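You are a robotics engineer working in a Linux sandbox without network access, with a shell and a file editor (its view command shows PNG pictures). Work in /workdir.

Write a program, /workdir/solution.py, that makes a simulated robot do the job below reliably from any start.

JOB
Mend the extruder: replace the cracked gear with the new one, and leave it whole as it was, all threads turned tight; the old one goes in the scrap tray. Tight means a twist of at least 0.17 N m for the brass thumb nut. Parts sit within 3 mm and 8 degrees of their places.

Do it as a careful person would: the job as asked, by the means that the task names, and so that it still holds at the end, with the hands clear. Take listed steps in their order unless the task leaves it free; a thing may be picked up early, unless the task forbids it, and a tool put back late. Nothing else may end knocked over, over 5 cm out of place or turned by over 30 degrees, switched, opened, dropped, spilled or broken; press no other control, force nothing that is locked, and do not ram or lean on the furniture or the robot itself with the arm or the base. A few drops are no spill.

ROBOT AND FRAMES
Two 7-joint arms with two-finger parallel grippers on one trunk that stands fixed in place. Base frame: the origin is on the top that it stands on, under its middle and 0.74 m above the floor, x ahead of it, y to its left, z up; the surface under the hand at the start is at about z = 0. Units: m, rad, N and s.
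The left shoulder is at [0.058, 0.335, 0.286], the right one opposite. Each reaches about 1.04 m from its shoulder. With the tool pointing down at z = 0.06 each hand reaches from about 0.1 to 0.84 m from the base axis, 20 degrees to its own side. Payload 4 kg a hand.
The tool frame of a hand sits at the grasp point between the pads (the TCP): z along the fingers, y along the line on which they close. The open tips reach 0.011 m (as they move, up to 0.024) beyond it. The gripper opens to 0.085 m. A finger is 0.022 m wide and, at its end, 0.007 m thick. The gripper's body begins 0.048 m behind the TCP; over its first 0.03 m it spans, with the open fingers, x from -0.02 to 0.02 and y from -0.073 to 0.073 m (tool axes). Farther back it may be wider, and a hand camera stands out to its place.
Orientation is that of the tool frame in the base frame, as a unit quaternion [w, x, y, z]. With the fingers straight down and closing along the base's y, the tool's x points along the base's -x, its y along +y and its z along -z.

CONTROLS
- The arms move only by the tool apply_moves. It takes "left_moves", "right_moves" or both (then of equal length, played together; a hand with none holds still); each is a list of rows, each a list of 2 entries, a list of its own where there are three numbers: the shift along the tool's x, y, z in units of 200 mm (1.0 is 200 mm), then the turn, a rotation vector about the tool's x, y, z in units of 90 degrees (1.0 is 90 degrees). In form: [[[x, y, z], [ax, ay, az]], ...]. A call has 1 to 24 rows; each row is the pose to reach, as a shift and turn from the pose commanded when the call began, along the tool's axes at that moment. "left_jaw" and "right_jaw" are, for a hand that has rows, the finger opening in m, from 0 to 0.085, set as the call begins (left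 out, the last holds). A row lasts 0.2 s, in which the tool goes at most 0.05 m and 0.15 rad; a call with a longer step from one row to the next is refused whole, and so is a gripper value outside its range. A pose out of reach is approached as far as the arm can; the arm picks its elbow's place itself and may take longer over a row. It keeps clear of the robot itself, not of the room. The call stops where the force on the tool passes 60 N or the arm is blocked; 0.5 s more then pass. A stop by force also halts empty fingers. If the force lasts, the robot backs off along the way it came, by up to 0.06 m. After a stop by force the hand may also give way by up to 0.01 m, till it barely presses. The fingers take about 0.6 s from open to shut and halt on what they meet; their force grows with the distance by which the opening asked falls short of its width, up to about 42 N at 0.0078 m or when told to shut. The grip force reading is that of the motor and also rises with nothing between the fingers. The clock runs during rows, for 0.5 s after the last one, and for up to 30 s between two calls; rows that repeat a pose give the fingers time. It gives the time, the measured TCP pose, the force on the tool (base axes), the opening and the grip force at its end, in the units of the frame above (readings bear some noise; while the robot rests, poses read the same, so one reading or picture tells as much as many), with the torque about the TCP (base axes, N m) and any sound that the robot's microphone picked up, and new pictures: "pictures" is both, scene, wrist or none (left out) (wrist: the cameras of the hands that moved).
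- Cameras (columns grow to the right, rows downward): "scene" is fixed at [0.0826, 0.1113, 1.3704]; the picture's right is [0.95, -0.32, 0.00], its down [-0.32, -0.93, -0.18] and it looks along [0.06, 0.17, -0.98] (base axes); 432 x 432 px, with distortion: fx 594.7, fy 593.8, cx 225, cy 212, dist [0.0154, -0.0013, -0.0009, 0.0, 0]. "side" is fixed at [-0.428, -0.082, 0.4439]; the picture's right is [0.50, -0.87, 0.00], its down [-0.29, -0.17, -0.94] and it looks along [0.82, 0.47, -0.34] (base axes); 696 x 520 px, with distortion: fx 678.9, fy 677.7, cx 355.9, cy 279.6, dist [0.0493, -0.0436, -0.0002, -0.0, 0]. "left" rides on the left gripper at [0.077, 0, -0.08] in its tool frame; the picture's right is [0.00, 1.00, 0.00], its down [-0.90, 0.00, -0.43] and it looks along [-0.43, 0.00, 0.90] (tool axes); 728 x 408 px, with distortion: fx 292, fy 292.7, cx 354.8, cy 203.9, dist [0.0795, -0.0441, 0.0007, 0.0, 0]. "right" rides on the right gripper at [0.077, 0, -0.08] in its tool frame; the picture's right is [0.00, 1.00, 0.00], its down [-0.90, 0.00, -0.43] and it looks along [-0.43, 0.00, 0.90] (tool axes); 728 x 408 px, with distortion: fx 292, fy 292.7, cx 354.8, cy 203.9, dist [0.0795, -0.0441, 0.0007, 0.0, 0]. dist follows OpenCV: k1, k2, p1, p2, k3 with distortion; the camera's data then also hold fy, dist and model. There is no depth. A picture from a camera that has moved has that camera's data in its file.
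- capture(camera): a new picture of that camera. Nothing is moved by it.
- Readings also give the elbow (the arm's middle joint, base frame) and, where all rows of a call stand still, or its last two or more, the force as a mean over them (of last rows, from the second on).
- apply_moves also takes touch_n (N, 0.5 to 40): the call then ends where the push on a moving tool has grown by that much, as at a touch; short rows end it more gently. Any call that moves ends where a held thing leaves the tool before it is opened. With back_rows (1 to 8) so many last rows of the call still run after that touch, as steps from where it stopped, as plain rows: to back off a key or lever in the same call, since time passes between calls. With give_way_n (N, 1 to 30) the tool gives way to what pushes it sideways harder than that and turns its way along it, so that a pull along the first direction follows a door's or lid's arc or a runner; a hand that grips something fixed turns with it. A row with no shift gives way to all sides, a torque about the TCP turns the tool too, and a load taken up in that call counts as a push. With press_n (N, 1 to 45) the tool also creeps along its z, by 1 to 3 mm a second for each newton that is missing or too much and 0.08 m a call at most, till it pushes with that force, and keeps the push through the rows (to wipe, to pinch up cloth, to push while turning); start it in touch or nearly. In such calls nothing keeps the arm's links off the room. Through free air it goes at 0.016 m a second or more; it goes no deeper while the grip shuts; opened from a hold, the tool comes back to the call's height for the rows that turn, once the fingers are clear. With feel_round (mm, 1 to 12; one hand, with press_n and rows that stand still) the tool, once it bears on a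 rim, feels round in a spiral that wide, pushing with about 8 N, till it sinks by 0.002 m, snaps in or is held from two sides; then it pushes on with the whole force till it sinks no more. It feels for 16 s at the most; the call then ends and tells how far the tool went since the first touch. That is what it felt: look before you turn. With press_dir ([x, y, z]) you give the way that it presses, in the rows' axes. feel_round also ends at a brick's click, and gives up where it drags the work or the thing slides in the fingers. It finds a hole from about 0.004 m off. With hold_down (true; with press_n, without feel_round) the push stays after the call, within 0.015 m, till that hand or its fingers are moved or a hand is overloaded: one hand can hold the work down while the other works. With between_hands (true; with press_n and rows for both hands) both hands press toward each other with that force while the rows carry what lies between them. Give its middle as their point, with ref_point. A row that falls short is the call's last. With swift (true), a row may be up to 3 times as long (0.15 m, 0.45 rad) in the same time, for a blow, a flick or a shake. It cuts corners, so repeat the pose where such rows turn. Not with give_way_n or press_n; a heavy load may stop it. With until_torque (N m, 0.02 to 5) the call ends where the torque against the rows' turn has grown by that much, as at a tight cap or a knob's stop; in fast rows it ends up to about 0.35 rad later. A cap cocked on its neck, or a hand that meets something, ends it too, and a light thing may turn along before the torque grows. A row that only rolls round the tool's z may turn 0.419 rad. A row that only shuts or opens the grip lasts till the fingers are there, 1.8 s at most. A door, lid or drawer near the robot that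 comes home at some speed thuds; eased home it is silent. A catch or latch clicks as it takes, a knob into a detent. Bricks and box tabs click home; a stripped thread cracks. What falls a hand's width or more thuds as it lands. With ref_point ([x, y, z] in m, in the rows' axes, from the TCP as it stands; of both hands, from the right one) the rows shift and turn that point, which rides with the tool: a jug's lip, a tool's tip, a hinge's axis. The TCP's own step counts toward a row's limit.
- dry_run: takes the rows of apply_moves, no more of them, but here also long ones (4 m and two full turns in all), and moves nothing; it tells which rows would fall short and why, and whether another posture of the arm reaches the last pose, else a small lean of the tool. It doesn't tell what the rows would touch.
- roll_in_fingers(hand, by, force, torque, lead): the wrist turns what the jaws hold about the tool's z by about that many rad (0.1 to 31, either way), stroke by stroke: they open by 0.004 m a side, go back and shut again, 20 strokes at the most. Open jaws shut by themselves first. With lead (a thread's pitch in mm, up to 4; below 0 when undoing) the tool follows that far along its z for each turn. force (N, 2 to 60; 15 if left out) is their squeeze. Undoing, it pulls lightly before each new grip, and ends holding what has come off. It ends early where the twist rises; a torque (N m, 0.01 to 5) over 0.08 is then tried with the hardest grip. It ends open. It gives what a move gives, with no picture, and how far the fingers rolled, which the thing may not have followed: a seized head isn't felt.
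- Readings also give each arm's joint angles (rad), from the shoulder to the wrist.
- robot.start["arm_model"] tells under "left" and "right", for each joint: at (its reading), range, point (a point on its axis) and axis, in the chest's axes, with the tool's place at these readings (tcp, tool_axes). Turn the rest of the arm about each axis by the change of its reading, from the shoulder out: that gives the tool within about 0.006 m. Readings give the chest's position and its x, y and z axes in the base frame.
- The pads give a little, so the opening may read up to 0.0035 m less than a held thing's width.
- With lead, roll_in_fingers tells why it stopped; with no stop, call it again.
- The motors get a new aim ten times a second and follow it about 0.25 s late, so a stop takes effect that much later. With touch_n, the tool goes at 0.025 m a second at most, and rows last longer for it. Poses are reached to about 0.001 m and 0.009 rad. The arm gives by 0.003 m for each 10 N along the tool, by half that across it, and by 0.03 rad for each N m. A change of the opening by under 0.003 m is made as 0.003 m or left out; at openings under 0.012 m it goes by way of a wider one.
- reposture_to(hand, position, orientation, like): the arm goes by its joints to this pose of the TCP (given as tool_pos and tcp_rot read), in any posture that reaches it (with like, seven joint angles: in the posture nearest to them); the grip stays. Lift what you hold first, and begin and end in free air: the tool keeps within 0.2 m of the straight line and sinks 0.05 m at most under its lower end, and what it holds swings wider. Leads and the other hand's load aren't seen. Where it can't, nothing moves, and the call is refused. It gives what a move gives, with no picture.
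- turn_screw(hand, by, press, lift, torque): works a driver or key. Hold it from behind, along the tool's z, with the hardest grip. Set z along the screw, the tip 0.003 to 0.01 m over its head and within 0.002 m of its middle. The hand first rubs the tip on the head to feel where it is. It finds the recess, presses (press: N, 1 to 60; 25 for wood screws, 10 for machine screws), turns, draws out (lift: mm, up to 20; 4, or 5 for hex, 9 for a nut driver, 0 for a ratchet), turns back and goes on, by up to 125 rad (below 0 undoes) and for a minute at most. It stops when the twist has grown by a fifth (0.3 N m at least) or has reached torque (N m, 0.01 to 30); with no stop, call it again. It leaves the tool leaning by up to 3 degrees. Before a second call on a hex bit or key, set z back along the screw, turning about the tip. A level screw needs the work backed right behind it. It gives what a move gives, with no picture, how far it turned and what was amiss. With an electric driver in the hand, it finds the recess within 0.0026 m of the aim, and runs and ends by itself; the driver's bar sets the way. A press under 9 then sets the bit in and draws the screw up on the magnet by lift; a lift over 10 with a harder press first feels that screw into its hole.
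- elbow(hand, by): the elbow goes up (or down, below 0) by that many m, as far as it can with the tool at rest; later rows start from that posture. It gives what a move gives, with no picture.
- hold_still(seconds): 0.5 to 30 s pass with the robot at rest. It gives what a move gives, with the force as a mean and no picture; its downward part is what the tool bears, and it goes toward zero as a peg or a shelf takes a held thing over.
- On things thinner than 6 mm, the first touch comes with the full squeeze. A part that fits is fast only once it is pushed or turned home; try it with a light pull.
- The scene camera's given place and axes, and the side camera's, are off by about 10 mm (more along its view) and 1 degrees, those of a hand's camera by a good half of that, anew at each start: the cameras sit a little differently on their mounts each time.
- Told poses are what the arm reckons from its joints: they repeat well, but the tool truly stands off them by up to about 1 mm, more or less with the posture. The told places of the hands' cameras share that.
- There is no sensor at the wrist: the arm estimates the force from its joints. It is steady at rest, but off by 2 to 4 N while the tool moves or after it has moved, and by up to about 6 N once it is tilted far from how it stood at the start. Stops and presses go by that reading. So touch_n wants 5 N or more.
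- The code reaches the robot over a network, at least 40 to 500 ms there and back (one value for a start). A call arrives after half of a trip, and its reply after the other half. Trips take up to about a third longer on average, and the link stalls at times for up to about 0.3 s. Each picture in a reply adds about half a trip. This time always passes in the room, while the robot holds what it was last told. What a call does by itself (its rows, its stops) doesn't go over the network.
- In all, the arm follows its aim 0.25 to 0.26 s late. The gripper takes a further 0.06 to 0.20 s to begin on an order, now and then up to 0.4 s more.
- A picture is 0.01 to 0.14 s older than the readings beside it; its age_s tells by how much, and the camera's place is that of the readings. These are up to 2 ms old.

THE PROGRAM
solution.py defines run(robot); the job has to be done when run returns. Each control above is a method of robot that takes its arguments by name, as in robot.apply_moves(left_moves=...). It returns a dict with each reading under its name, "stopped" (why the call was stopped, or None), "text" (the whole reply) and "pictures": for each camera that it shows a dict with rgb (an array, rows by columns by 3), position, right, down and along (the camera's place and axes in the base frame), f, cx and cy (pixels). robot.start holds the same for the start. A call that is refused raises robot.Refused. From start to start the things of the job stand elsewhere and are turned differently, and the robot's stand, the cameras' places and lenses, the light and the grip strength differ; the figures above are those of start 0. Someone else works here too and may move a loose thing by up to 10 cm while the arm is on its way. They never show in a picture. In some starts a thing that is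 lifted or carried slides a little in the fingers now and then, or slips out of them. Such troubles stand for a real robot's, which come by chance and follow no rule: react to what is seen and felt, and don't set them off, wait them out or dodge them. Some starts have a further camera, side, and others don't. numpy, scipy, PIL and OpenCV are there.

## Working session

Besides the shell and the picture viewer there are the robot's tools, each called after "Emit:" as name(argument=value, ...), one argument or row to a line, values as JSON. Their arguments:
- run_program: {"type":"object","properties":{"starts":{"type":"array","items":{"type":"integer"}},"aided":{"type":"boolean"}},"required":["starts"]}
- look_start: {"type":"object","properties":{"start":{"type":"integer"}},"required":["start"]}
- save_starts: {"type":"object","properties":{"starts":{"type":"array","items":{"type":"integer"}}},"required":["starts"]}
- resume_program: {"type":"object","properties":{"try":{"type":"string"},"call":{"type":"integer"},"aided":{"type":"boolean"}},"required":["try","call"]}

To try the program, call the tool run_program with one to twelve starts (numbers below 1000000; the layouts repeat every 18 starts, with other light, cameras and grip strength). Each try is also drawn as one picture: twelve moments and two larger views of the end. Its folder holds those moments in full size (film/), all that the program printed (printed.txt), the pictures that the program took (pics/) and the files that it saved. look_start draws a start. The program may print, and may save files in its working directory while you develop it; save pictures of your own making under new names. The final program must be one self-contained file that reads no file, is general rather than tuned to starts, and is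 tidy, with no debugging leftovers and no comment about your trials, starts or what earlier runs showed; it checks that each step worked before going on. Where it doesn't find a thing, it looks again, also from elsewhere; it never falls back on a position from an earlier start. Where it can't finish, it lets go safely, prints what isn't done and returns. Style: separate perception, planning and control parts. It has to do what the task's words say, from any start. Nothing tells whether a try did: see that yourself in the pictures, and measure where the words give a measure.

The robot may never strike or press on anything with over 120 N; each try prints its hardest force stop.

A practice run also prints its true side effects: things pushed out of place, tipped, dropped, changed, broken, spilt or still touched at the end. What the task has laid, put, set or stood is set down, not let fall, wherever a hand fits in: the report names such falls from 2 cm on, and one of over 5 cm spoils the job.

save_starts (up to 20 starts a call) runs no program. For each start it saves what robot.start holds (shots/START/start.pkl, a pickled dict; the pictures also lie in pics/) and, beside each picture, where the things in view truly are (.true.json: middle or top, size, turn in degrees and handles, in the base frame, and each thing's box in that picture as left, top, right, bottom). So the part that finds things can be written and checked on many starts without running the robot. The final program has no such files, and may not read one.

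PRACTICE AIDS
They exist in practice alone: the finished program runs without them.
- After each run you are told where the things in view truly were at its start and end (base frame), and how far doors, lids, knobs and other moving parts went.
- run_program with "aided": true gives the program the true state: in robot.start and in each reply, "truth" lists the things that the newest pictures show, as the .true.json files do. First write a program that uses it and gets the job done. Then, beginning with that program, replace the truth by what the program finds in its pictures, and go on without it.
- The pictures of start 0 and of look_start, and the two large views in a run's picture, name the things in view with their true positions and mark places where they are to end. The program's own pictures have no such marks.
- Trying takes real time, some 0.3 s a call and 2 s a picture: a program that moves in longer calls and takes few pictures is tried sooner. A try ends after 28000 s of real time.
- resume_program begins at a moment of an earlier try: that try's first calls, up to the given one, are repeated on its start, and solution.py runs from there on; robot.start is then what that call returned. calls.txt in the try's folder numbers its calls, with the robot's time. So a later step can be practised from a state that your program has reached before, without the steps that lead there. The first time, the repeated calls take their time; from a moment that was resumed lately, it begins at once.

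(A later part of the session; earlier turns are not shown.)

```bash
cd /workdir && cat build.sh && wc -l src/*.py && ls runs | tail -20
```

```text
#!/bin/bash
# build.sh [dev]
cd /workdir; cat src/p*.py > solution.py
[ "$1" = dev ] && cat dev/shim.py >> solution.py
[ -n "$2" ] && cat "$2" >> solution.py
python -c "import ast;ast.parse(open('/workdir/solution.py').read())" && wc -l solution.py
   175 src/p1_geometry.py
   155 src/p2_parts.py
   474 src/p3_perception.py
   589 src/p4_planning.py
   234 src/p5_arm.py
   523 src/p6_bench.py
   451 src/p7_job.py
  2601 total
031_start30
032_start30
033_start1
033_start12
033_start13
033_start14
033_start16
033_start2
033_start25
033_start3
033_start4
033_start7
033_start8
033_start9
034_start101
034_start109
034_start110
034_start113
034_start115
034_start118
```

```bash
cd /workdir && cat src/p7_job.py
```

```text
# =============================================================================
# Control: turning a nut
# =============================================================================

MOST_TWIST = 0.55
"""The twist, in N m, at which tightening ends even if the pads do not slide."""
LIGHT_GRIP = NUT.width - 0.002
PULL = 0.003


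class Winder:
    """Turns a nut on its stud, stroke by stroke. `base` follows the middle of the nut's underside."""

    def __init__(self, arm, stroke, base):
        self.arm, self.stroke, self.base = arm, stroke, base
        self.thread = 0.0

    @property
    def width(self):
        return self.stroke.high - self.stroke.low

    @property
    def middle(self):
        return (self.stroke.low + self.stroke.high) / 2

    def stance(self, yaw, rise=0.0):
        return grip_stance(NUT, self.base + rise * UP, yaw, self.stroke.lean)

    def arc(self, start, end, rise=0.0, step=None):
        """The stances that take the fingers round the nut from one yaw to another."""
        count = int(abs(end - start) / (step or (0.14 if abs(self.stroke.lean) > DEGREE else 0.4))) + 1
        return [self.stance(start + share * (end - start), share * rise) for share in np.arange(1, count + 1) / count]

    def try_out(self):
        """Narrows the stroke to what the arm can do, with a margin; returns whether enough is left."""
        margin, middle = 5 * DEGREE, self.middle
        ends = [self.stroke.low - margin, self.stroke.high + margin]
        for k, lift in itertools.product((0, 1), (0, 0.018)):
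            stances = raised(np.array([self.stance(middle), *self.arc(middle, ends[k], step=5 * DEGREE)]), lift)
            short = self.arm.first_shortfall(stances)
            ends[k] = stances[-1 if short is None else max(short - 1, 0), 3]
        self.stroke.low, self.stroke.high = ends[0] + margin, ends[1] - margin
        return self.width > 1.5 * FLUTE

    def come_down(self):
        for _ in range(3):
            if self.arm.descend(self.stance(self.middle)) < 0.002:
                return
            self.arm.go([self.stance(self.middle, 0.02)])
        raise Trouble("the fingers do not get round the nut")

    def play(self, stances, jaw, **options):
        """Plays a stroke. If the arm does not get to its end, later ones are shorter."""
        stopped = self.arm.move(stances, jaw, **options) or ""
        reached, margin = self.arm.stance[3], (15 if stopped else 2) * DEGREE
        if "blocked" in stopped or not (stopped or abs(stances[-1][3] - reached) < 3 * DEGREE):
            if stances[-1][3] > stances[0][3]:
                self.stroke.high = reached - margin
            else:
                self.stroke.low = reached + margin
        if "passed its limit" in stopped or self.width < FLUTE:
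            self.arm.set_jaw(NUT.width + FINGER_ROOM)
            raise Blocked("the fingers could not go round the nut")
        return stopped

    def swing(self, yaw):
        """Lets go of the nut and turns the open fingers round it."""
        here = self.arm.aim[3]
        self.play([self.stance(here)] * 3 + self.arc(here, yaw), NUT.width + FINGER_ROOM, strained=True)
        end = self.stance(np.clip(yaw, self.stroke.low, self.stroke.high))
        if not self.arm.is_at(end, 0.002):
            self.arm.go([end])

    def wind(self, sense, jaw, pull=False):
        """One stroke: off if `sense` is 1, on if it is -1. Returns whether the nut then follows a light pull."""
        self.swing(self.stroke.low if sense > 0 else self.stroke.high)
        start, end = (self.stroke.low, self.stroke.high)[::sense]
        rise = np.clip(self.base[2] + PITCH * (end - start) / FULL_TURN, NUT_TIGHT, NUT_LOOSE + 0.001) - self.base[2]
        stances = [self.stance(start)] * 3 + self.arc(start, end, rise) + [self.stance(end, rise + PULL)] * 2 * pull
        self.play(stances, jaw)
        if not self.arm.holds(NUT.width):
            self.arm.fumbled = True
            raise Dropped("the nut is not between the fingers")
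        self.base = self.base + rise * UP
        return pull and stances[-1][2] - self.arm.stance[2] < PULL / 2

    def unscrew(self, nut):
        """Turns the nut till it comes off, and lifts it clear. The first time, that tells its thread's length."""
        arm, turned = self.arm, 0.0
        self.come_down()
        while turned < 12 * FULL_TURN:
            turned += self.width
            if not self.wind(1, SHUT, pull=bool(turned + self.thread > 3 * FULL_TURN)):
                continue
            nut.frame = Frame.upright(self.base + PULL * UP)
            arm.take_measured(nut)
            known, self.thread = self.thread, self.thread or turned
            if arm.ease_up(0.009):
                arm.move(raised(np.array(self.arc(self.stroke.high, self.middle)), 0.012))
                arm.go([raised(arm.stance, 0.02)])
                return arm
            self.thread = known
            arm.release()
        raise Trouble("the nut does not come off")

    def catch(self):
        """Turns the loose nut till its thread holds against a pull; returns how far that surely has gone."""
        turned = 0.0
        for _ in range(int(6 * FULL_TURN / self.width)):
            turned += self.width
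            if self.wind(-1, LIGHT_GRIP, pull=bool(turned > FULL_TURN)):
                self.base, turned = np.r_[self.base[:2], NUT_LOOSE], FULL_TURN / 2
            elif turned > FULL_TURN:
                return turned
        raise Trouble("the nut does not catch on its thread")

    def screw_on(self):
        self.come_down()
        turned, stalls = self.catch(), 0
        while stalls < 2:
            if turned > self.thread + 4 * FULL_TURN:
                raise Trouble("the nut does not get tight")
            if not stalls:
                turned += self.width
                self.wind(-1, LIGHT_GRIP)
            if turned >= self.thread:
                stalls = stalls + 1 if self.tighten() else 0
        self.swing(self.middle)
        self.arm.go([raised(self.arm.stance, 0.03)])

    def tighten(self):
        """Turns the nut on by a flute and a half with the hardest grip, and returns whether it has stalled.

        These pads slide round the nut only at about 0.4 N m, so one that is seen to stand still is tight."""
        arm, start = self.arm, self.middle + 0.75 * FLUTE
        self.swing(start)
        before = arm.look()
        arm.set_jaw(SHUT)
        stances = self.arc(start, start - 1.5 * FLUTE, step=5 * DEGREE)
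        stopped = self.play(stances, None, strained=True, until_torque=MOST_TWIST)
        gripped = arm.holds(NUT.width)
        arm.set_jaw(NUT.width + FINGER_ROOM, strained=True)
        self.swing(start)
        after = arm.look()
        arm.tuck_elbow()
        return gripped and (stillness(before, after, self.base) > 0.5 or "torque" in stopped)


# =============================================================================
# Control: the repair
# =============================================================================

SCRAPPING = "putting the cracked gear in the tray"
"""The one step on which the later ones do not depend."""


class Repair(Workbench):
    def __init__(self, robot):
        super().__init__(robot)
        self.worker = self.new_gear = self.old_gear = self.bridge = None
        self.nuts, self.winders = [], {}

    def steps(self):
        return [("finding the parts", self.survey),
                ("taking the first nut off", lambda: self.take_nut_off(0)),
                ("taking the second nut off", lambda: self.take_nut_off(1)),
                ("taking the bridge off", self.take_bridge_off),
                ("taking the cracked gear off", self.take_old_gear_off),
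                (SCRAPPING, self.scrap_old_gear),
                ("fitting the new gear", self.fit_new_gear),
                ("fitting the bridge", self.fit_bridge),
                ("tightening the second nut", lambda: self.put_nut_on(1)),
                ("tightening the first nut", lambda: self.put_nut_on(0))]

    def seat(self, x, z):
        return self.extruder.frame.nudged([x, 0, z, 0, 0, 0])

    def assembly(self):
        """The extruder and the parts that are on it."""
        return [thing for thing in self.standing() if thing is self.extruder or thing.frame.origin[2] > 0.03]

    # ---- finding the parts ----

    def survey(self):
        for arm in self.arms.values():
            arm.go([arm.rest])
        self.surveyed.append(self.overview())
        self.extruder = self.discover(EXTRUDER, BENCH_MIDDLE)
        for arm in self.arms.values():
            away = arm.shoulder - self.extruder.frame.origin
            if np.hypot(*away[:2]) < 0.35:
                arm.rest[:2] = (arm.shoulder + 0.48 * heading(np.clip(bearing(away), -np.pi / 2, np.pi / 2)))[:2]
        self.remap()
        self.worker = self.nearest_arm(self.extruder.frame.origin)
        self.measure_extruder(self.worker)
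        self.new_gear = self.discover(NEW_GEAR, self.extruder.frame.origin)
        self.tray = self.discover(TRAY, self.new_gear.frame.origin)
        self.remap()
        self.nuts = [self.add(NUT, self.seat(x, NUT_TIGHT)) for x in STUD_X]
        self.bridge = self.add(BRIDGE, self.seat(0, PLATE_TOP))
        self.old_gear = self.add(OLD_GEAR, self.seat(SHAFT_X, GEAR_SEAT))

    def discover(self, part, near):
        """Finds a part in the surveyed views, or else by looking round, beginning `near` a place."""
        frame = self.recall(part)
        if frame is None:
            sought = Thing(part, Frame.upright(near))
            self.remap()
            if not self.hunt(sought):
                raise Trouble(f"the {part.name} is nowhere to be seen")
            frame = sought.frame
        return self.add(part, frame)

    def measure_extruder(self, arm):
        for _ in range(3):
            self.ready(arm)
            self.surveyed.append(self.overview())
            view = self.look_at(arm, self.extruder.frame.origin, ABOVE_ALL)
            found = self.spot(view, self.extruder, (0.1,))
            if found is None:
                self.hunt(self.extruder)
                continue
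            self.extruder.frame = found.frame.grounded()
            self.surveyed.append(self.overview())
            self.map_surroundings([view])
            views = self.calibrate_on(arm, self.extruder, view, found)
            if views:
                self.map_surroundings(views)
                self.surveyed += views
                return
        raise Trouble("the extruder could not be measured")

    def map_surroundings(self, closeups):
        """Shifts the scene camera so that it shows the extruder where the hand's camera has found it, and maps the bench."""
        origin = self.extruder.frame.origin
        best = best_of(search(view, EXTRUDER, origin, 0.06) for view in self.surveyed)
        if best.score > EXTRUDER.doubt:
            self.overhead.mount[:3] += self.surveyed[0].told.axes.T @ (origin - best.frame.origin)
        self.planner.things = [self.extruder]
        frame = self.recall(LEAFLET, closeups[:1])
        if frame:
            closer = [locate(view, LEAFLET, frame.origin, 0.03) for view in closeups if view.camera.calibrated]
            self.add(LEAFLET, best_of([Sighting(frame, 0.0), *filter(None, closer)]).frame)
        self.remap()

    # ---- taking apart ----

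    def take_off(self, thing, seat, lift, stow):
        """Lifts a part from its seat and stows it, again if it slips back. It ends standing on the table or in the tray."""
        for _ in range(6):
            with suppress(Dropped, Blocked):
                arm = lift()
                if stow(arm) or self.spot(arm.look(), thing, (0.02,)):
                    return
            if not self.recover(thing, seat):
                return
        raise Trouble(f"the {thing.part.name} keeps slipping back")

    def lift_off(self, thing, grips):
        """Takes a part off its pins and returns the arm that holds it."""
        seat = thing.frame.origin
        for _ in range(4):
            arm, grip = self.hover(thing, grips)
            if not thing.part.long:
                found = search(arm.look(), thing.part, seat, 0.003, on_table=False)
                thing.frame = Frame.upright(seat, found.frame.yaw)
            if not self.grasp(arm, thing, grip):
                continue
            top = raised(arm.stance, STUD_TOP + 0.015 - seat[2])
            if arm.ease_up(top[2] - arm.stance[2]):
                return arm
            arm.release()
            thing.frame = Frame.upright(seat, thing.frame.yaw)
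            arm.go([top])
        raise Trouble(f"the {thing.part.name} does not come off")

    def reach_nut(self, index, z):
        """Brings the hand over a nut on its stud, and returns the winder for it."""
        arm, base = self.worker, self.seat(STUD_X[index], z).origin
        known = [self.winders[index]] if index in self.winders else []
        strokes = [] if known else self.unhindered().strokes(arm.side, base, self.assembly())[:6]
        for winder in known + [Winder(arm, stroke, base) for stroke in strokes]:
            winder.base = base
            low = winder.stance(winder.middle)
            try:
                self.travel(arm, raised(low, 0.03), NUT.width + FINGER_ROOM, then=[low])
            except Blocked:
                continue
            if known or winder.try_out():
                self.winders[index] = winder
                return winder
        raise Trouble("no hand has room to turn the nut")

    def bridge_grips(self):
        return self.grips(BRIDGE, [(self.bridge.frame, self.assembly())], sides=[self.worker.side])

    def bridge_berth(self):
        """Points along the best place to put the bridge down, which the nuts are to leave free."""
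        for grip in self.bridge_grips()[:1]:
            hold = Hold.plain(grip.side, BRIDGE, grip.lean, grip.yaws[0] - self.bridge.frame.yaw)
            found = self.planner.parking(self.bridge, [hold], self.extruder.frame.origin, grip.yaws[0])
            if found:
                return list(found[0].outward([(x, 0, 0) for x in (-0.05, 0, 0.05)]))
        return []

    def take_nut_off(self, index):
        nut, berth = self.nuts[index], self.bridge_berth()
        self.take_off(nut, self.seat(STUD_X[index], NUT_LOOSE),
                      lambda: self.reach_nut(index, nut.frame.origin[2]).unscrew(nut), lambda arm: self.park(arm, shun=berth))

    def take_bridge_off(self):
        self.take_off(self.bridge, self.bridge.frame, lambda: self.lift_off(self.bridge, self.bridge_grips()), self.park)

    def take_old_gear_off(self):
        gear, sides = self.old_gear, [self.worker.side]
        seat = (gear.frame, self.assembly())
        plain = self.grips(gear.part, [seat], sides=sides)
        direct = [grip for grip in self.grips(gear.part, [seat, self.tray_floor()], sides=sides)
                  if grip.cost < plain[0].cost + 4]
        self.take_off(gear, gear.frame, lambda: self.lift_off(gear, direct + plain), self.discard)

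    def scrap_old_gear(self):
        gear = self.old_gear
        for _ in range(6):
            if self.scrapped(gear):
                return
            with suppress(Dropped, Blocked):
                arm, _ = self.fetch(gear, self.scrap_grips)
                if self.scrapped(gear) or (arm and self.discard(arm)):
                    return
            self.recover(gear)
        raise Trouble("the cracked gear is not in the tray")

    def scrap_grips(self):
        """The grips on the cracked gear while it stands on the table; those that reach the tray come first."""
        gear, here = self.old_gear, (self.old_gear.frame, [self.old_gear])
        if self.scrapped(gear):
            return []
        return self.grips(gear.part, [here, self.tray_floor()])[:3] + self.grips(gear.part, [here])

    # ---- putting together ----

    def put_on(self, thing, seat, mouth, sink, yaw=None, leans=LEANS):
        """Brings a loose part onto its pins, whose tops are at `mouth`; `sink` works it down if it stops short."""
        depth = mouth - seat.origin[2]
        clear = max(depth + 0.012, EXTRUDER.size[2] + 0.015 - seat.origin[2])
        for attempt in range(8):
            try:
                arm, grip = self.fetch_for(thing, (seat, self.assembly()), DEGREE, sides=[self.worker.side], leans=leans)

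                def seated():
                    aim = grip.yaws[1] if yaw is None else yaw
                    if thing.part.long:
                        aim += wrap(seat.yaw + yaw_lead(arm.in_hand, grip.lean) - aim)
                    return placing_stance(arm.in_hand, seat.origin, aim)

                self.travel(arm, raised(seated(), clear), then=[seated()])
                if not arm.check_hold() and attempt % 3 < 2:
                    self.park(arm)
                    continue
                low = seated()
                arm.go([raised(low, depth + 0.006)])
                arm.descend(raised(low, -0.004))
                if not sink(arm, lambda: arm.stance[2] - low[2]) and arm.ease_up(low[2] + clear - arm.stance[2]):
                    self.park(arm)
                    continue
                arm.release()
                arm.go([raised(low, 0.03)])
                thing.frame = seat
                if sits_at(arm.look(), thing.part, seat):
                    return
            except (Dropped, Blocked):
                pass
            if self.recover(thing, seat):
                return
        raise Trouble(f"the {thing.part.name} does not go on")

    @staticmethod
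    def feel_down(arm, gap, enough=0.0018):
        for radius in (3, 5):
            if gap() > enough:
                arm.press([arm.stance] * 2, 8, feel_round=radius)
        return gap() <= enough

    def mesh(self, arm, gap):
        """Feels the gear onto its shaft, then turns it by a tooth or so, till it drops in beside the pinion."""
        if not self.feel_down(arm, gap, 0.012):
            return False
        sense = 1 if arm.stance[3] < self.planner.facing(arm.side, arm.stance) else -1
        for _ in range(12):
            if gap() < 0.0018:
                return True
            base = arm.frame.carry(arm.in_hand).origin
            turns = (1, 2, 3, 3, 3) if gap() > 0.007 else (0, 0, 0, 0, 0)
            arm.press([placing_stance(arm.in_hand, base, arm.stance[3] + sense * k * DEGREE) for k in turns], 5)
        return gap() < 0.0018

    def fit_new_gear(self):
        self.put_on(self.new_gear, self.seat(SHAFT_X, GEAR_SEAT), SHAFT_TOP, self.mesh)

    def fit_bridge(self):
        self.put_on(self.bridge, self.seat(0, PLATE_TOP), STUD_TOP, self.feel_down)

    def put_nut_on(self, index):
        nut, winder, seat = self.nuts[index], self.winders[index], self.seat(STUD_X[index], NUT_LOOSE)
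        on_stud = False
        for _ in range(3):
            if not on_stud:
                self.put_on(nut, seat, STUD_TOP, self.feel_down, winder.middle, [winder.stroke.lean])
            try:
                self.reach_nut(index, NUT_LOOSE).screw_on()
            except (Dropped, Blocked):
                on_stud = self.recover(nut, seat)
                continue
            nut.frame = self.seat(STUD_X[index], NUT_TIGHT)
            return
        raise Trouble("the nut does not stay on its stud")

    # ---- ending ----

    def stand_down(self):
        """Sets down whatever is held, and takes the hands away."""
        for arm in self.arms.values():
            try:
                if arm.load:
                    self.park(arm)
                elif arm.stance[2] < 0.125:
                    arm.set_jaw(max(arm.opening, NUT.width + FINGER_ROOM))
                    arm.go([raised(arm.stance, 0.03)])
                self.retire(arm)
            except Trouble as trouble:
                print(f"The {arm.side} hand stays where it is: {trouble}.")


def run(robot):
    repair = Repair(robot)
    steps = dict(repair.steps())
    for name in list(steps):
        try:
            steps[name]()
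        except Exception as trouble:
            print(f"Stopped while {name}: {trouble}.")
            if name != SCRAPPING:
                break
            repair.stand_down()
        else:
            print(f"Done: {name}.")
            del steps[name]
    repair.stand_down()
    if steps:
        print("Not done: " + ", ".join(steps) + ".")
```

```bash
cd /workdir && cp -r src src_035 && ./build.sh dev && cat dev/shim.py | head -120
```

```text
2761 solution.py


# ---- dev shim ----
import pickle as _pickle, time as _time, sys as _sys, traceback as _tb
np.set_printoptions(precision=4, suppress=True, linewidth=200)
_S = dict(n=0, truth=[], pics=0, t0=_time.time())
import builtins as _bi
_LOG = open('log.txt', 'w', buffering=1)
def _log(*a):
    _bi.print(*a, file=_LOG)
    if str(a[0]).strip().split(' ')[0] in ('TROUBLE', 'SAMPLE', 'real', 'INJECT', 'REFUSED', 'VERDICT') and 'no way there' not in str(a): _bi.print(('(%d) ' % _S['n'] + ' '.join(map(str, a)).strip())[:150])
def print(*a):
    _bi.print(*a, file=_LOG)
    if not str(a[0]).startswith('Done'): _bi.print(*a)
def _note_truth(r):
    if r.get('truth') or r.get('pictures'): _S['truth'] = r.get('truth') or []
def _where():
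    f = _sys._getframe(2); names = []
    while f and len(names) < 9:
        if f.f_code.co_name not in ('<lambda>', 'run', '_run', 'inner', '<module>', 'move', 'act', 'take_route', 'picture', '_look2', '_tno2', '_fs2', 'first_shortfall', 'first_miss', '_mv2', '_rec2'): names.append(f.f_code.co_name)
        if f.f_code.co_name == 'run': break
        f = f.f_back
    return '<'.join(names[:3])
def _swing(r, h, R):
    sh = np.array([0.06, 0.33 if h == 'left' else -0.33, 0.286]); w = np.array(r[h + '_tool_pos']) - HAND_LENGTH * R[:, 2]
    return (np.array(r[h + '_elbow']) - sh) @ heading(bearing(w - sh) + np.pi / 2)
class _Robot:
    def __init__(s, r): s._r = r; s.start = r.start; s.Refused = r.Refused; _note_truth(r.start)
    def __getattr__(s, name):
        fn = getattr(s._r, name)
        def call(**k):
            try: r = fn(**k)
            except s.Refused as e:
                _log('REFUSED', name, e, _where()); raise
            _S['n'] += 1; _note_truth(r)
            if name == 'capture':
                _S['pics'] += 1; _S['pic'] = r
                _log('#%d capture %s %s' % (_S['n'], k['camera'], _where()))
            elif name == 'dry_run':
                if 'every row' not in r['text']: _log('#%d dry %s | %s' % (_S['n'], _where(), r['text'][:230].replace('\n', ' ')))
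            else:
                h = k.get('hand') or ('left' if 'left_moves' in k else 'right')
                rows = k.get(h + '_moves', []); o = {a: b for a, b in k.items() if not a.endswith('_moves') and a != 'press_dir'}
                q = r[h + '_tcp_rot']; R = Rotation.from_quat(np.roll(q, -1)).as_matrix(); st = stance_of(Frame(np.array(r[h + '_tool_pos']), R), 0)
                snd = [l for l in r['text'].split('\n') if 'sound' in l or 'heard' in l or 'sank' in l]
                _log('#%d t%.1f %s %s n%d %s p%s y%.1f l%.1f o%.4f g%.0f F%s q7 %.2f e%.2f %s %s' % (_S['n'], r['t'], h[0] if name == 'apply_moves' else name, _where(), len(rows), o or '', st[:3], st[3] / DEGREE, st[4] / DEGREE, r[h + '_opening'], r[h + '_gripper_force'], r[h + '_force'], r[h + '_joint angles'][6], _swing(r, h, R), ('STOP ' + r['stopped'].replace('stopped in ', '').replace(' (right hand)', '').split(';')[0].replace('the force on the tool changed by as much as was asked', 'touch')[:150]) if r['stopped'] else '', snd or ''))
            return r
        return call
_NAMES = {'thumb nut': 'brass thumb nut', 'new gear': 'gear', 'extruder': 'idler bridge'}
def _err(part, frame):
    names = ['gear', 'cracked gear'] if part is GEAR else [_NAMES.get(part.name, part.name)]
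    c = frame.outward([0, 0, part.size[2] / 2 if part is not EXTRUDER else 0.055])
    ts = [t for t in _S['truth'] if t['name'] in names and 'centre' in t]
    if not ts: return ''
    t = min(ts, key=lambda t: np.linalg.norm(c - t['centre']))
    return 'ERR %s yaw %.1f (true tilt %s)' % (((c - t['centre']) * 1000).round(1), wrap(frame.yaw - t['yaw'] * DEGREE, part.period or 1e-9) / DEGREE, t.get('tilt'))
_look = Arm.look
def _look2(self):
    v = _look(self); v.n, v.truth = _S['n'], _S['pic'].get('truth')
    _pickle.dump(dict(picture=_S['pic']['pictures'][self.side], truth=_S['pic'].get('truth'), hand=(v.hand.origin, v.hand.axes), opening=self.opening, mount=self.camera.mount.copy(), wood=self.camera.wood, calibrated=self.camera.calibrated,
                      in_hand=(self.in_hand.origin, self.in_hand.axes) if self.load else None, load=self.load.part.name if self.load else None), open('v%03d.pkl' % _S['n'], 'wb'))
    return v
Arm.look = _look2
_search, _locate, _lih, _calibrate, _fit = search, locate, locate_in_hand, Calibration.finish, fit
def search(view, part, centre, reach, *a, **k):
    r = _search(view, part, centre, reach, *a, **k); _log('   search', part.name, 'reach', reach, 'score %.2f' % r.score, r.frame.origin, _err(part, r.frame) if view.hand is None or part is TRAY else ''); return r
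def locate(view, part, *a, **k):
    r = _locate(view, part, *a, **k); _log('   locate', part.name, *(('%.2f' % r.score, r.frame.origin, _err(part, r.frame)) if r else ('NONE',))); return r
def locate_in_hand(view, part, in_hand):
    r = _lih(view, part, in_hand); ch = in_hand.relate(r.frame)
    _log('   in hand', part.name, '%.2f' % r.score, 'change', (ch.origin * 1000).round(1), 'tilt %.1f' % (ch.tilt / DEGREE), _err(part, view.hand.carry(r.frame))); return r
def _cal2(self):
    r = _calibrate(self); _log('   calibrate', r, len(self.views), (self.camera.mount * 1000).round(1), *((self.frame.origin, self.frame.yaw / DEGREE, _err(self.part, self.frame), np.round([share_on_edges(v, self.part, self.frame, e, 1.2) for v, e in self.edges.items()], 2)) if self.frame else ('NONE',))); return r
Calibration.finish = _cal2
def fit(view, part, frame, *a, **k):
    r = _fit(view, part, frame, *a, **k)
    if _sys._getframe(1).f_code.co_name in ('take_measured', 'sits_at'): _log('   ' + _sys._getframe(1).f_code.co_name, part.name, '%.2f' % r.score, 'moved', ((r.frame.origin - frame.origin) * 1000).round(1), 'in hand', (view.hand.inward(r.frame.origin) * 1000).round(1), _err(part, r.frame))
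    return r
_still = stillness
def stillness(before, after, base):
    r = _still(before, after, base)
    ys = [[t['yaw'] for t in v.truth or [] if 'nut' in t['name'] and level_distance(base, t['centre']) < 0.01] for v in (before, after)]
    _log('   still %.2f' % r, before.n, after.n, 'true', *ys); return r
_fs = Winder.try_out
def _fs2(self):
    r = _fs(self); s = self.stroke; _log('   stroke lean %.0f from %.0f to %.0f' % (s.lean / DEGREE, s.low / DEGREE, s.high / DEGREE)); return r
Winder.try_out = _fs2
_fp = find_posture
def find_posture(views, part, centres, odds):
    r = _fp(views, part, centres, odds)
    _log('   posture', part.name, '%.2f' % r.score, [v.n for v in views], r.frame.outward(part.middle), 'tilt %.0f' % (r.frame.tilt / DEGREE), 'low %.1f' % (1000 * part.lowest(r.frame)), _err(part, r.frame))
    _S.setdefault('post', []).append('%.2f/t%.0f/z%.0f' % (r.score, r.frame.tilt / DEGREE, 1000 * part.lowest(r.frame)))
    _pickle.dump(dict(views=[v.n for v in views], part=part.name, centres=centres), open('q%03d.pkl' % _S['n'], 'wb')); return r
_ti = Trouble.__init__
def _ti2(self, *a):
    Exception.__init__(self, *a); _log('   TROUBLE', type(self).__name__, *a)
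Trouble.__init__ = _ti2
import gzip as _gzip, io as _io
_PARTS = {p.name: p for p in (NUT, GEAR, NEW_GEAR, OLD_GEAR, BRIDGE, EXTRUDER, TRAY, LEAFLET)}
_CLASSES = (Repair, Link, Arm, Planner, Space, Camera, View, Thing, Frame, Stroke, Grip, Winder)
def _freeze(o, seen):
    if isinstance(o, Part): return ('part', o.name)
    if isinstance(o, _CLASSES):
        if id(o) in seen: return ('ref', id(o))
        seen.add(id(o)); d = {k: v for k, v in o.__dict__.items() if k not in ('robot', 'readings', 'cells', 'surveyed')}
        if isinstance(o, Space): d.update(depth=None, elbow_room=None, inland=None)
        return ('obj', type(o).__name__, id(o), {k: _freeze(v, seen) for k, v in d.items()})
    if isinstance(o, list): return ('list', [_freeze(v, seen) for v in o])
    if isinstance(o, dict): return ('dict', {k: _freeze(v, seen) for k, v in o.items()})
    return ('raw', o)
def _thaw(f, made):
    if f[0] == 'part': return _PARTS[f[1]]
    if f[0] == 'ref': return made[f[1]]
    if f[0] == 'obj':
        cls = globals()[f[1]]; o = made[f[2]] = cls() if cls is Space else object.__new__(cls)
        for k, v in f[3].items(): o.__dict__[k] = _thaw(v, made)
        return o
    if f[0] == 'list': return [_thaw(v, made) for v in f[1]]
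    if f[0] == 'dict': return {k: _thaw(v, made) for k, v in f[1].items()}
    return f[1]
```

Emit:
run_program(
  starts=[109,200,202,229,206,208,235,101],
  aided=true,
)

```text
start 109: the program ran to its end; ended at 676 s after 351 calls; force stops 0; side effects: none; picture: runs/037_start109/film.png
truly, at the start (base frame, m): gear middle [0.224, 0.301, 0.013], turned 129.0 degrees; idler bridge middle [0.043, 0.148, 0.055], turned -129.0 degrees; brass thumb nut middle [0.078, 0.192, 0.078], turned -129.0 degrees; brass thumb nut middle [0.007, 0.105, 0.078], turned -129.0 degrees; cracked gear middle [0.038, 0.142, 0.052], turned -129.0 degrees; tray top [0.239, 0.458, 0.004], turned 11.0 degrees; leaflet middle [0.399, 0.039, 0.133], turned -124.0 degrees; scrap tray middle [0.239, 0.458, 0.015], turned 11.0 degrees; circuit board middle [0.662, 0.278, 0.007], turned -139.0 degrees; orange filament spool middle [0.762, 0.467, 0.032], turned 166.0 degrees
truly, at the end (base frame, m): gear middle [0.037, 0.142, 0.052], turned 133.0 degrees; idler bridge middle [0.042, 0.149, 0.055], turned -129.0 degrees; brass thumb nut middle [0.078, 0.192, 0.078], turned 111.0 degrees; brass thumb nut middle [0.007, 0.105, 0.078], turned -75.0 degrees; cracked gear middle [0.237, 0.46, 0.017], turned 148.0 degrees; tray top [0.239, 0.458, 0.004], turned 11.0 degrees; leaflet middle [0.399, 0.039, 0.133], turned -124.0 degrees
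(351) real 979 s, cpu 24 s, calls 351, pictures 50

start 200: the program ran to its end; ended at 782 s after 385 calls; force stops 0; side effects: none; picture: runs/037_start200/film.png
truly, at the start (base frame, m): gear middle [0.217, -0.046, 0.013], turned 86.0 degrees; idler bridge middle [0.108, 0.161, 0.055], turned 93.0 degrees; brass thumb nut middle [0.111, 0.105, 0.078], turned 93.0 degrees; brass thumb nut middle [0.106, 0.217, 0.078], turned 93.0 degrees; cracked gear middle [0.108, 0.169, 0.052], turned 93.0 degrees; tray top [0.107, -0.182, 0.004], turned -160.0 degrees
truly, at the end (base frame, m): gear middle [0.107, 0.169, 0.052], turned 79.0 degrees; idler bridge middle [0.107, 0.161, 0.055], turned 93.0 degrees; brass thumb nut middle [0.111, 0.105, 0.078], turned 97.0 degrees; brass thumb nut middle [0.106, 0.217, 0.079], turned -79.0 degrees; cracked gear middle [0.108, -0.181, 0.017], turned 110.0 degrees; tray top [0.107, -0.182, 0.004], turned -160.0 degrees; orange t-shirt middle [0.008, 0.687, 0.002], its own corners (two of the hem, then the upper outer ends) [[0.232, 0.864, 0.002], [0.247, 0.531, 0.002], [-0.095, 0.43, 0.003], [-0.118, 0.934, 0.003]], the middle of its top edge [-0.194, 0.678, 0.002], 100% lying open
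(385) real 1166 s, cpu 23 s, calls 385, pictures 50

start 202: the program ran to its end; ended at 776 s after 350 calls; force stops 0; side effects: none; picture: runs/037_start202/film.png
truly, at the start (base frame, m): gear middle [0.322, 0.285, 0.013], turned -19.0 degrees; idler bridge middle [0.105, 0.2, 0.055], turned -137.0 degrees; brass thumb nut middle [0.146, 0.238, 0.078], turned -137.0 degrees; brass thumb nut middle [0.065, 0.161, 0.078], turned -137.0 degrees; cracked gear middle [0.099, 0.194, 0.052], turned -137.0 degrees; tray top [0.205, 0.404, 0.004], turned 66.0 degrees; leaflet middle [0.475, 0.076, 0.133], turned -128.0 degrees; scrap tray middle [0.205, 0.404, 0.015], turned 66.0 degrees
truly, at the end (base frame, m): gear middle [0.1, 0.194, 0.052], turned -41.0 degrees; idler bridge middle [0.105, 0.2, 0.055], turned -136.0 degrees; brass thumb nut middle [0.146, 0.238, 0.078], turned 112.0 degrees; brass thumb nut middle [0.065, 0.161, 0.079], turned -95.0 degrees; cracked gear middle [0.205, 0.405, 0.017], turned -126.0 degrees; tray top [0.205, 0.404, 0.004], turned 66.0 degrees; leaflet middle [0.475, 0.076, 0.133], turned -128.0 degrees
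(350) real 1121 s, cpu 22 s, calls 350, pictures 48

start 229: the program ran to its end; ended at 778 s after 376 calls; force stops 0; side effects: none; picture: runs/037_start229/film.png
truly, at the start (base frame, m): gear middle [0.278, 0.334, 0.013], turned 109.0 degrees; idler bridge middle [0.067, 0.166, 0.055], turned -133.0 degrees; brass thumb nut middle [0.105, 0.207, 0.078], turned -133.0 degrees; brass thumb nut middle [0.029, 0.125, 0.078], turned -133.0 degrees; cracked gear middle [0.062, 0.16, 0.052], turned -133.0 degrees; tray top [0.241, 0.474, 0.004], turned -36.0 degrees; leaflet middle [0.353, 0.138, 0.133], turned -132.0 degrees; scrap tray middle [0.241, 0.474, 0.015], turned -36.0 degrees; circuit board middle [0.694, 0.254, 0.007], turned -143.0 degrees
truly, at the end (base frame, m): gear middle [0.062, 0.16, 0.052], turned -174.0 degrees; idler bridge middle [0.067, 0.167, 0.055], turned -133.0 degrees; brass thumb nut middle [0.105, 0.207, 0.078], turned -97.0 degrees; brass thumb nut middle [0.029, 0.125, 0.079], turned 133.0 degrees; cracked gear middle [0.239, 0.474, 0.017], turned 142.0 degrees; tray top [0.241, 0.474, 0.004], turned -36.0 degrees; leaflet middle [0.353, 0.138, 0.133], turned -132.0 degrees; circuit board middle [0.694, 0.254, 0.007], turned -143.0 degrees
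(376) real 1158 s, cpu 25 s, calls 376, pictures 49

start 206: the program ran to its end; ended at 750 s after 375 calls; force stops 0; side effects: none; picture: runs/037_start206/film.png
truly, at the start (base frame, m): gear middle [0.256, 0.318, 0.013], turned -19.0 degrees; idler bridge middle [0.098, 0.187, 0.055], turned -137.0 degrees; brass thumb nut middle [0.139, 0.225, 0.078], turned -137.0 degrees; brass thumb nut middle [0.057, 0.149, 0.078], turned -137.0 degrees; cracked gear middle [0.092, 0.181, 0.052], turned -137.0 degrees; tray top [0.382, 0.477, 0.004], turned -121.0 degrees; leaflet middle [0.384, 0.033, 0.133], turned -133.0 degrees; scrap tray middle [0.382, 0.477, 0.015], turned -121.0 degrees
truly, at the end (base frame, m): gear middle [0.093, 0.181, 0.052], turned -52.0 degrees; idler bridge middle [0.099, 0.187, 0.055], turned -137.0 degrees; brass thumb nut middle [0.139, 0.225, 0.078], turned 151.0 degrees; brass thumb nut middle [0.057, 0.149, 0.078], turned -75.0 degrees; cracked gear middle [0.381, 0.478, 0.017], turned -126.0 degrees; tray top [0.382, 0.477, 0.004], turned -121.0 degrees; leaflet middle [0.384, 0.033, 0.133], turned -133.0 degrees
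(375) real 1103 s, cpu 28 s, calls 375, pictures 58

start 208: the program ran to its end; ended at 763 s after 391 calls; force stops 0; side effects: none; picture: runs/037_start208/film.png
truly, at the start (base frame, m): gear middle [0.265, 0.386, 0.013], turned 40.0 degrees; idler bridge middle [0.116, 0.201, 0.055], turned -140.0 degrees; brass thumb nut middle [0.159, 0.236, 0.078], turned -140.0 degrees; brass thumb nut middle [0.073, 0.165, 0.078], turned -140.0 degrees; cracked gear middle [0.11, 0.195, 0.052], turned -140.0 degrees; tray top [0.441, 0.472, 0.004], turned -140.0 degrees; leaflet middle [0.451, 0.074, 0.133], turned -150.0 degrees; scrap tray middle [0.441, 0.472, 0.015], turned -140.0 degrees
truly, at the end (base frame, m): gear middle [0.11, 0.196, 0.052], turned 39.0 degrees; idler bridge middle [0.115, 0.201, 0.055], turned -141.0 degrees; brass thumb nut middle [0.159, 0.236, 0.078], turned -170.0 degrees; brass thumb nut middle [0.073, 0.165, 0.079], turned -64.0 degrees; cracked gear middle [0.44, 0.473, 0.017], turned -132.0 degrees; tray top [0.441, 0.472, 0.004], turned -140.0 degrees; leaflet middle [0.451, 0.074, 0.133], turned -150.0 degrees
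(391) real 1140 s, cpu 31 s, calls 391, pictures 60

start 235: the program ran to its end; ended at 652 s after 333 calls; force stops 0; side effects: none; picture: runs/037_start235/film.png
truly, at the start (base frame, m): gear middle [0.224, 0.301, 0.013], turned 129.0 degrees; idler bridge middle [0.043, 0.148, 0.055], turned -129.0 degrees; brass thumb nut middle [0.078, 0.192, 0.078], turned -129.0 degrees; brass thumb nut middle [0.007, 0.105, 0.078], turned -129.0 degrees; cracked gear middle [0.038, 0.142, 0.052], turned -129.0 degrees; tray top [0.239, 0.458, 0.004], turned 11.0 degrees; leaflet middle [0.399, 0.039, 0.133], turned -124.0 degrees; scrap tray middle [0.239, 0.458, 0.015], turned 11.0 degrees; circuit board middle [0.662, 0.278, 0.007], turned -139.0 degrees; orange filament spool middle [0.762, 0.467, 0.032], turned 166.0 degrees
truly, at the end (base frame, m): gear middle [0.038, 0.142, 0.052], turned 134.0 degrees; idler bridge middle [0.042, 0.148, 0.055], turned -129.0 degrees; brass thumb nut middle [0.078, 0.192, 0.078], turned 111.0 degrees; brass thumb nut middle [0.007, 0.105, 0.078], turned -70.0 degrees; cracked gear middle [0.239, 0.458, 0.017], turned 148.0 degrees; tray top [0.239, 0.458, 0.004], turned 11.0 degrees; leaflet middle [0.399, 0.039, 0.133], turned -124.0 degrees
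(333) real 940 s, cpu 23 s, calls 333, pictures 46

start 101: the program ran to its end; ended at 888 s after 436 calls; force stops 0; side effects: none; picture: runs/037_start101/film.png
truly, at the start (base frame, m): gear middle [0.269, 0.313, 0.013], turned -177.0 degrees; idler bridge middle [0.101, 0.192, 0.055], turned -138.0 degrees; brass thumb nut middle [0.142, 0.23, 0.078], turned -138.0 degrees; brass thumb nut middle [0.059, 0.155, 0.078], turned -138.0 degrees; cracked gear middle [0.095, 0.187, 0.052], turned -138.0 degrees; tray top [0.483, 0.452, 0.004], turned -155.0 degrees; leaflet middle [0.371, -0.017, 0.133], turned -154.0 degrees; scrap tray middle [0.483, 0.452, 0.015], turned -155.0 degrees
truly, at the end (base frame, m): gear middle [0.095, 0.187, 0.052], turned 152.0 degrees; idler bridge middle [0.1, 0.193, 0.055], turned -138.0 degrees; brass thumb nut middle [0.142, 0.23, 0.078], turned 134.0 degrees; brass thumb nut middle [0.059, 0.155, 0.078], turned 60.0 degrees; cracked gear middle [0.483, 0.453, 0.017], turned -133.0 degrees; tray top [0.483, 0.452, 0.004], turned -155.0 degrees; leaflet middle [0.371, -0.017, 0.133], turned -154.0 degrees
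(235) TROUBLE Dropped the thumb nut slipped out of the fingers
(288) VERDICT recovered thumb nut from 235  0.88/t180/z0 0.88/t0/z0
(436) real 1340 s, cpu 47 s, calls 436, pictures 69
```

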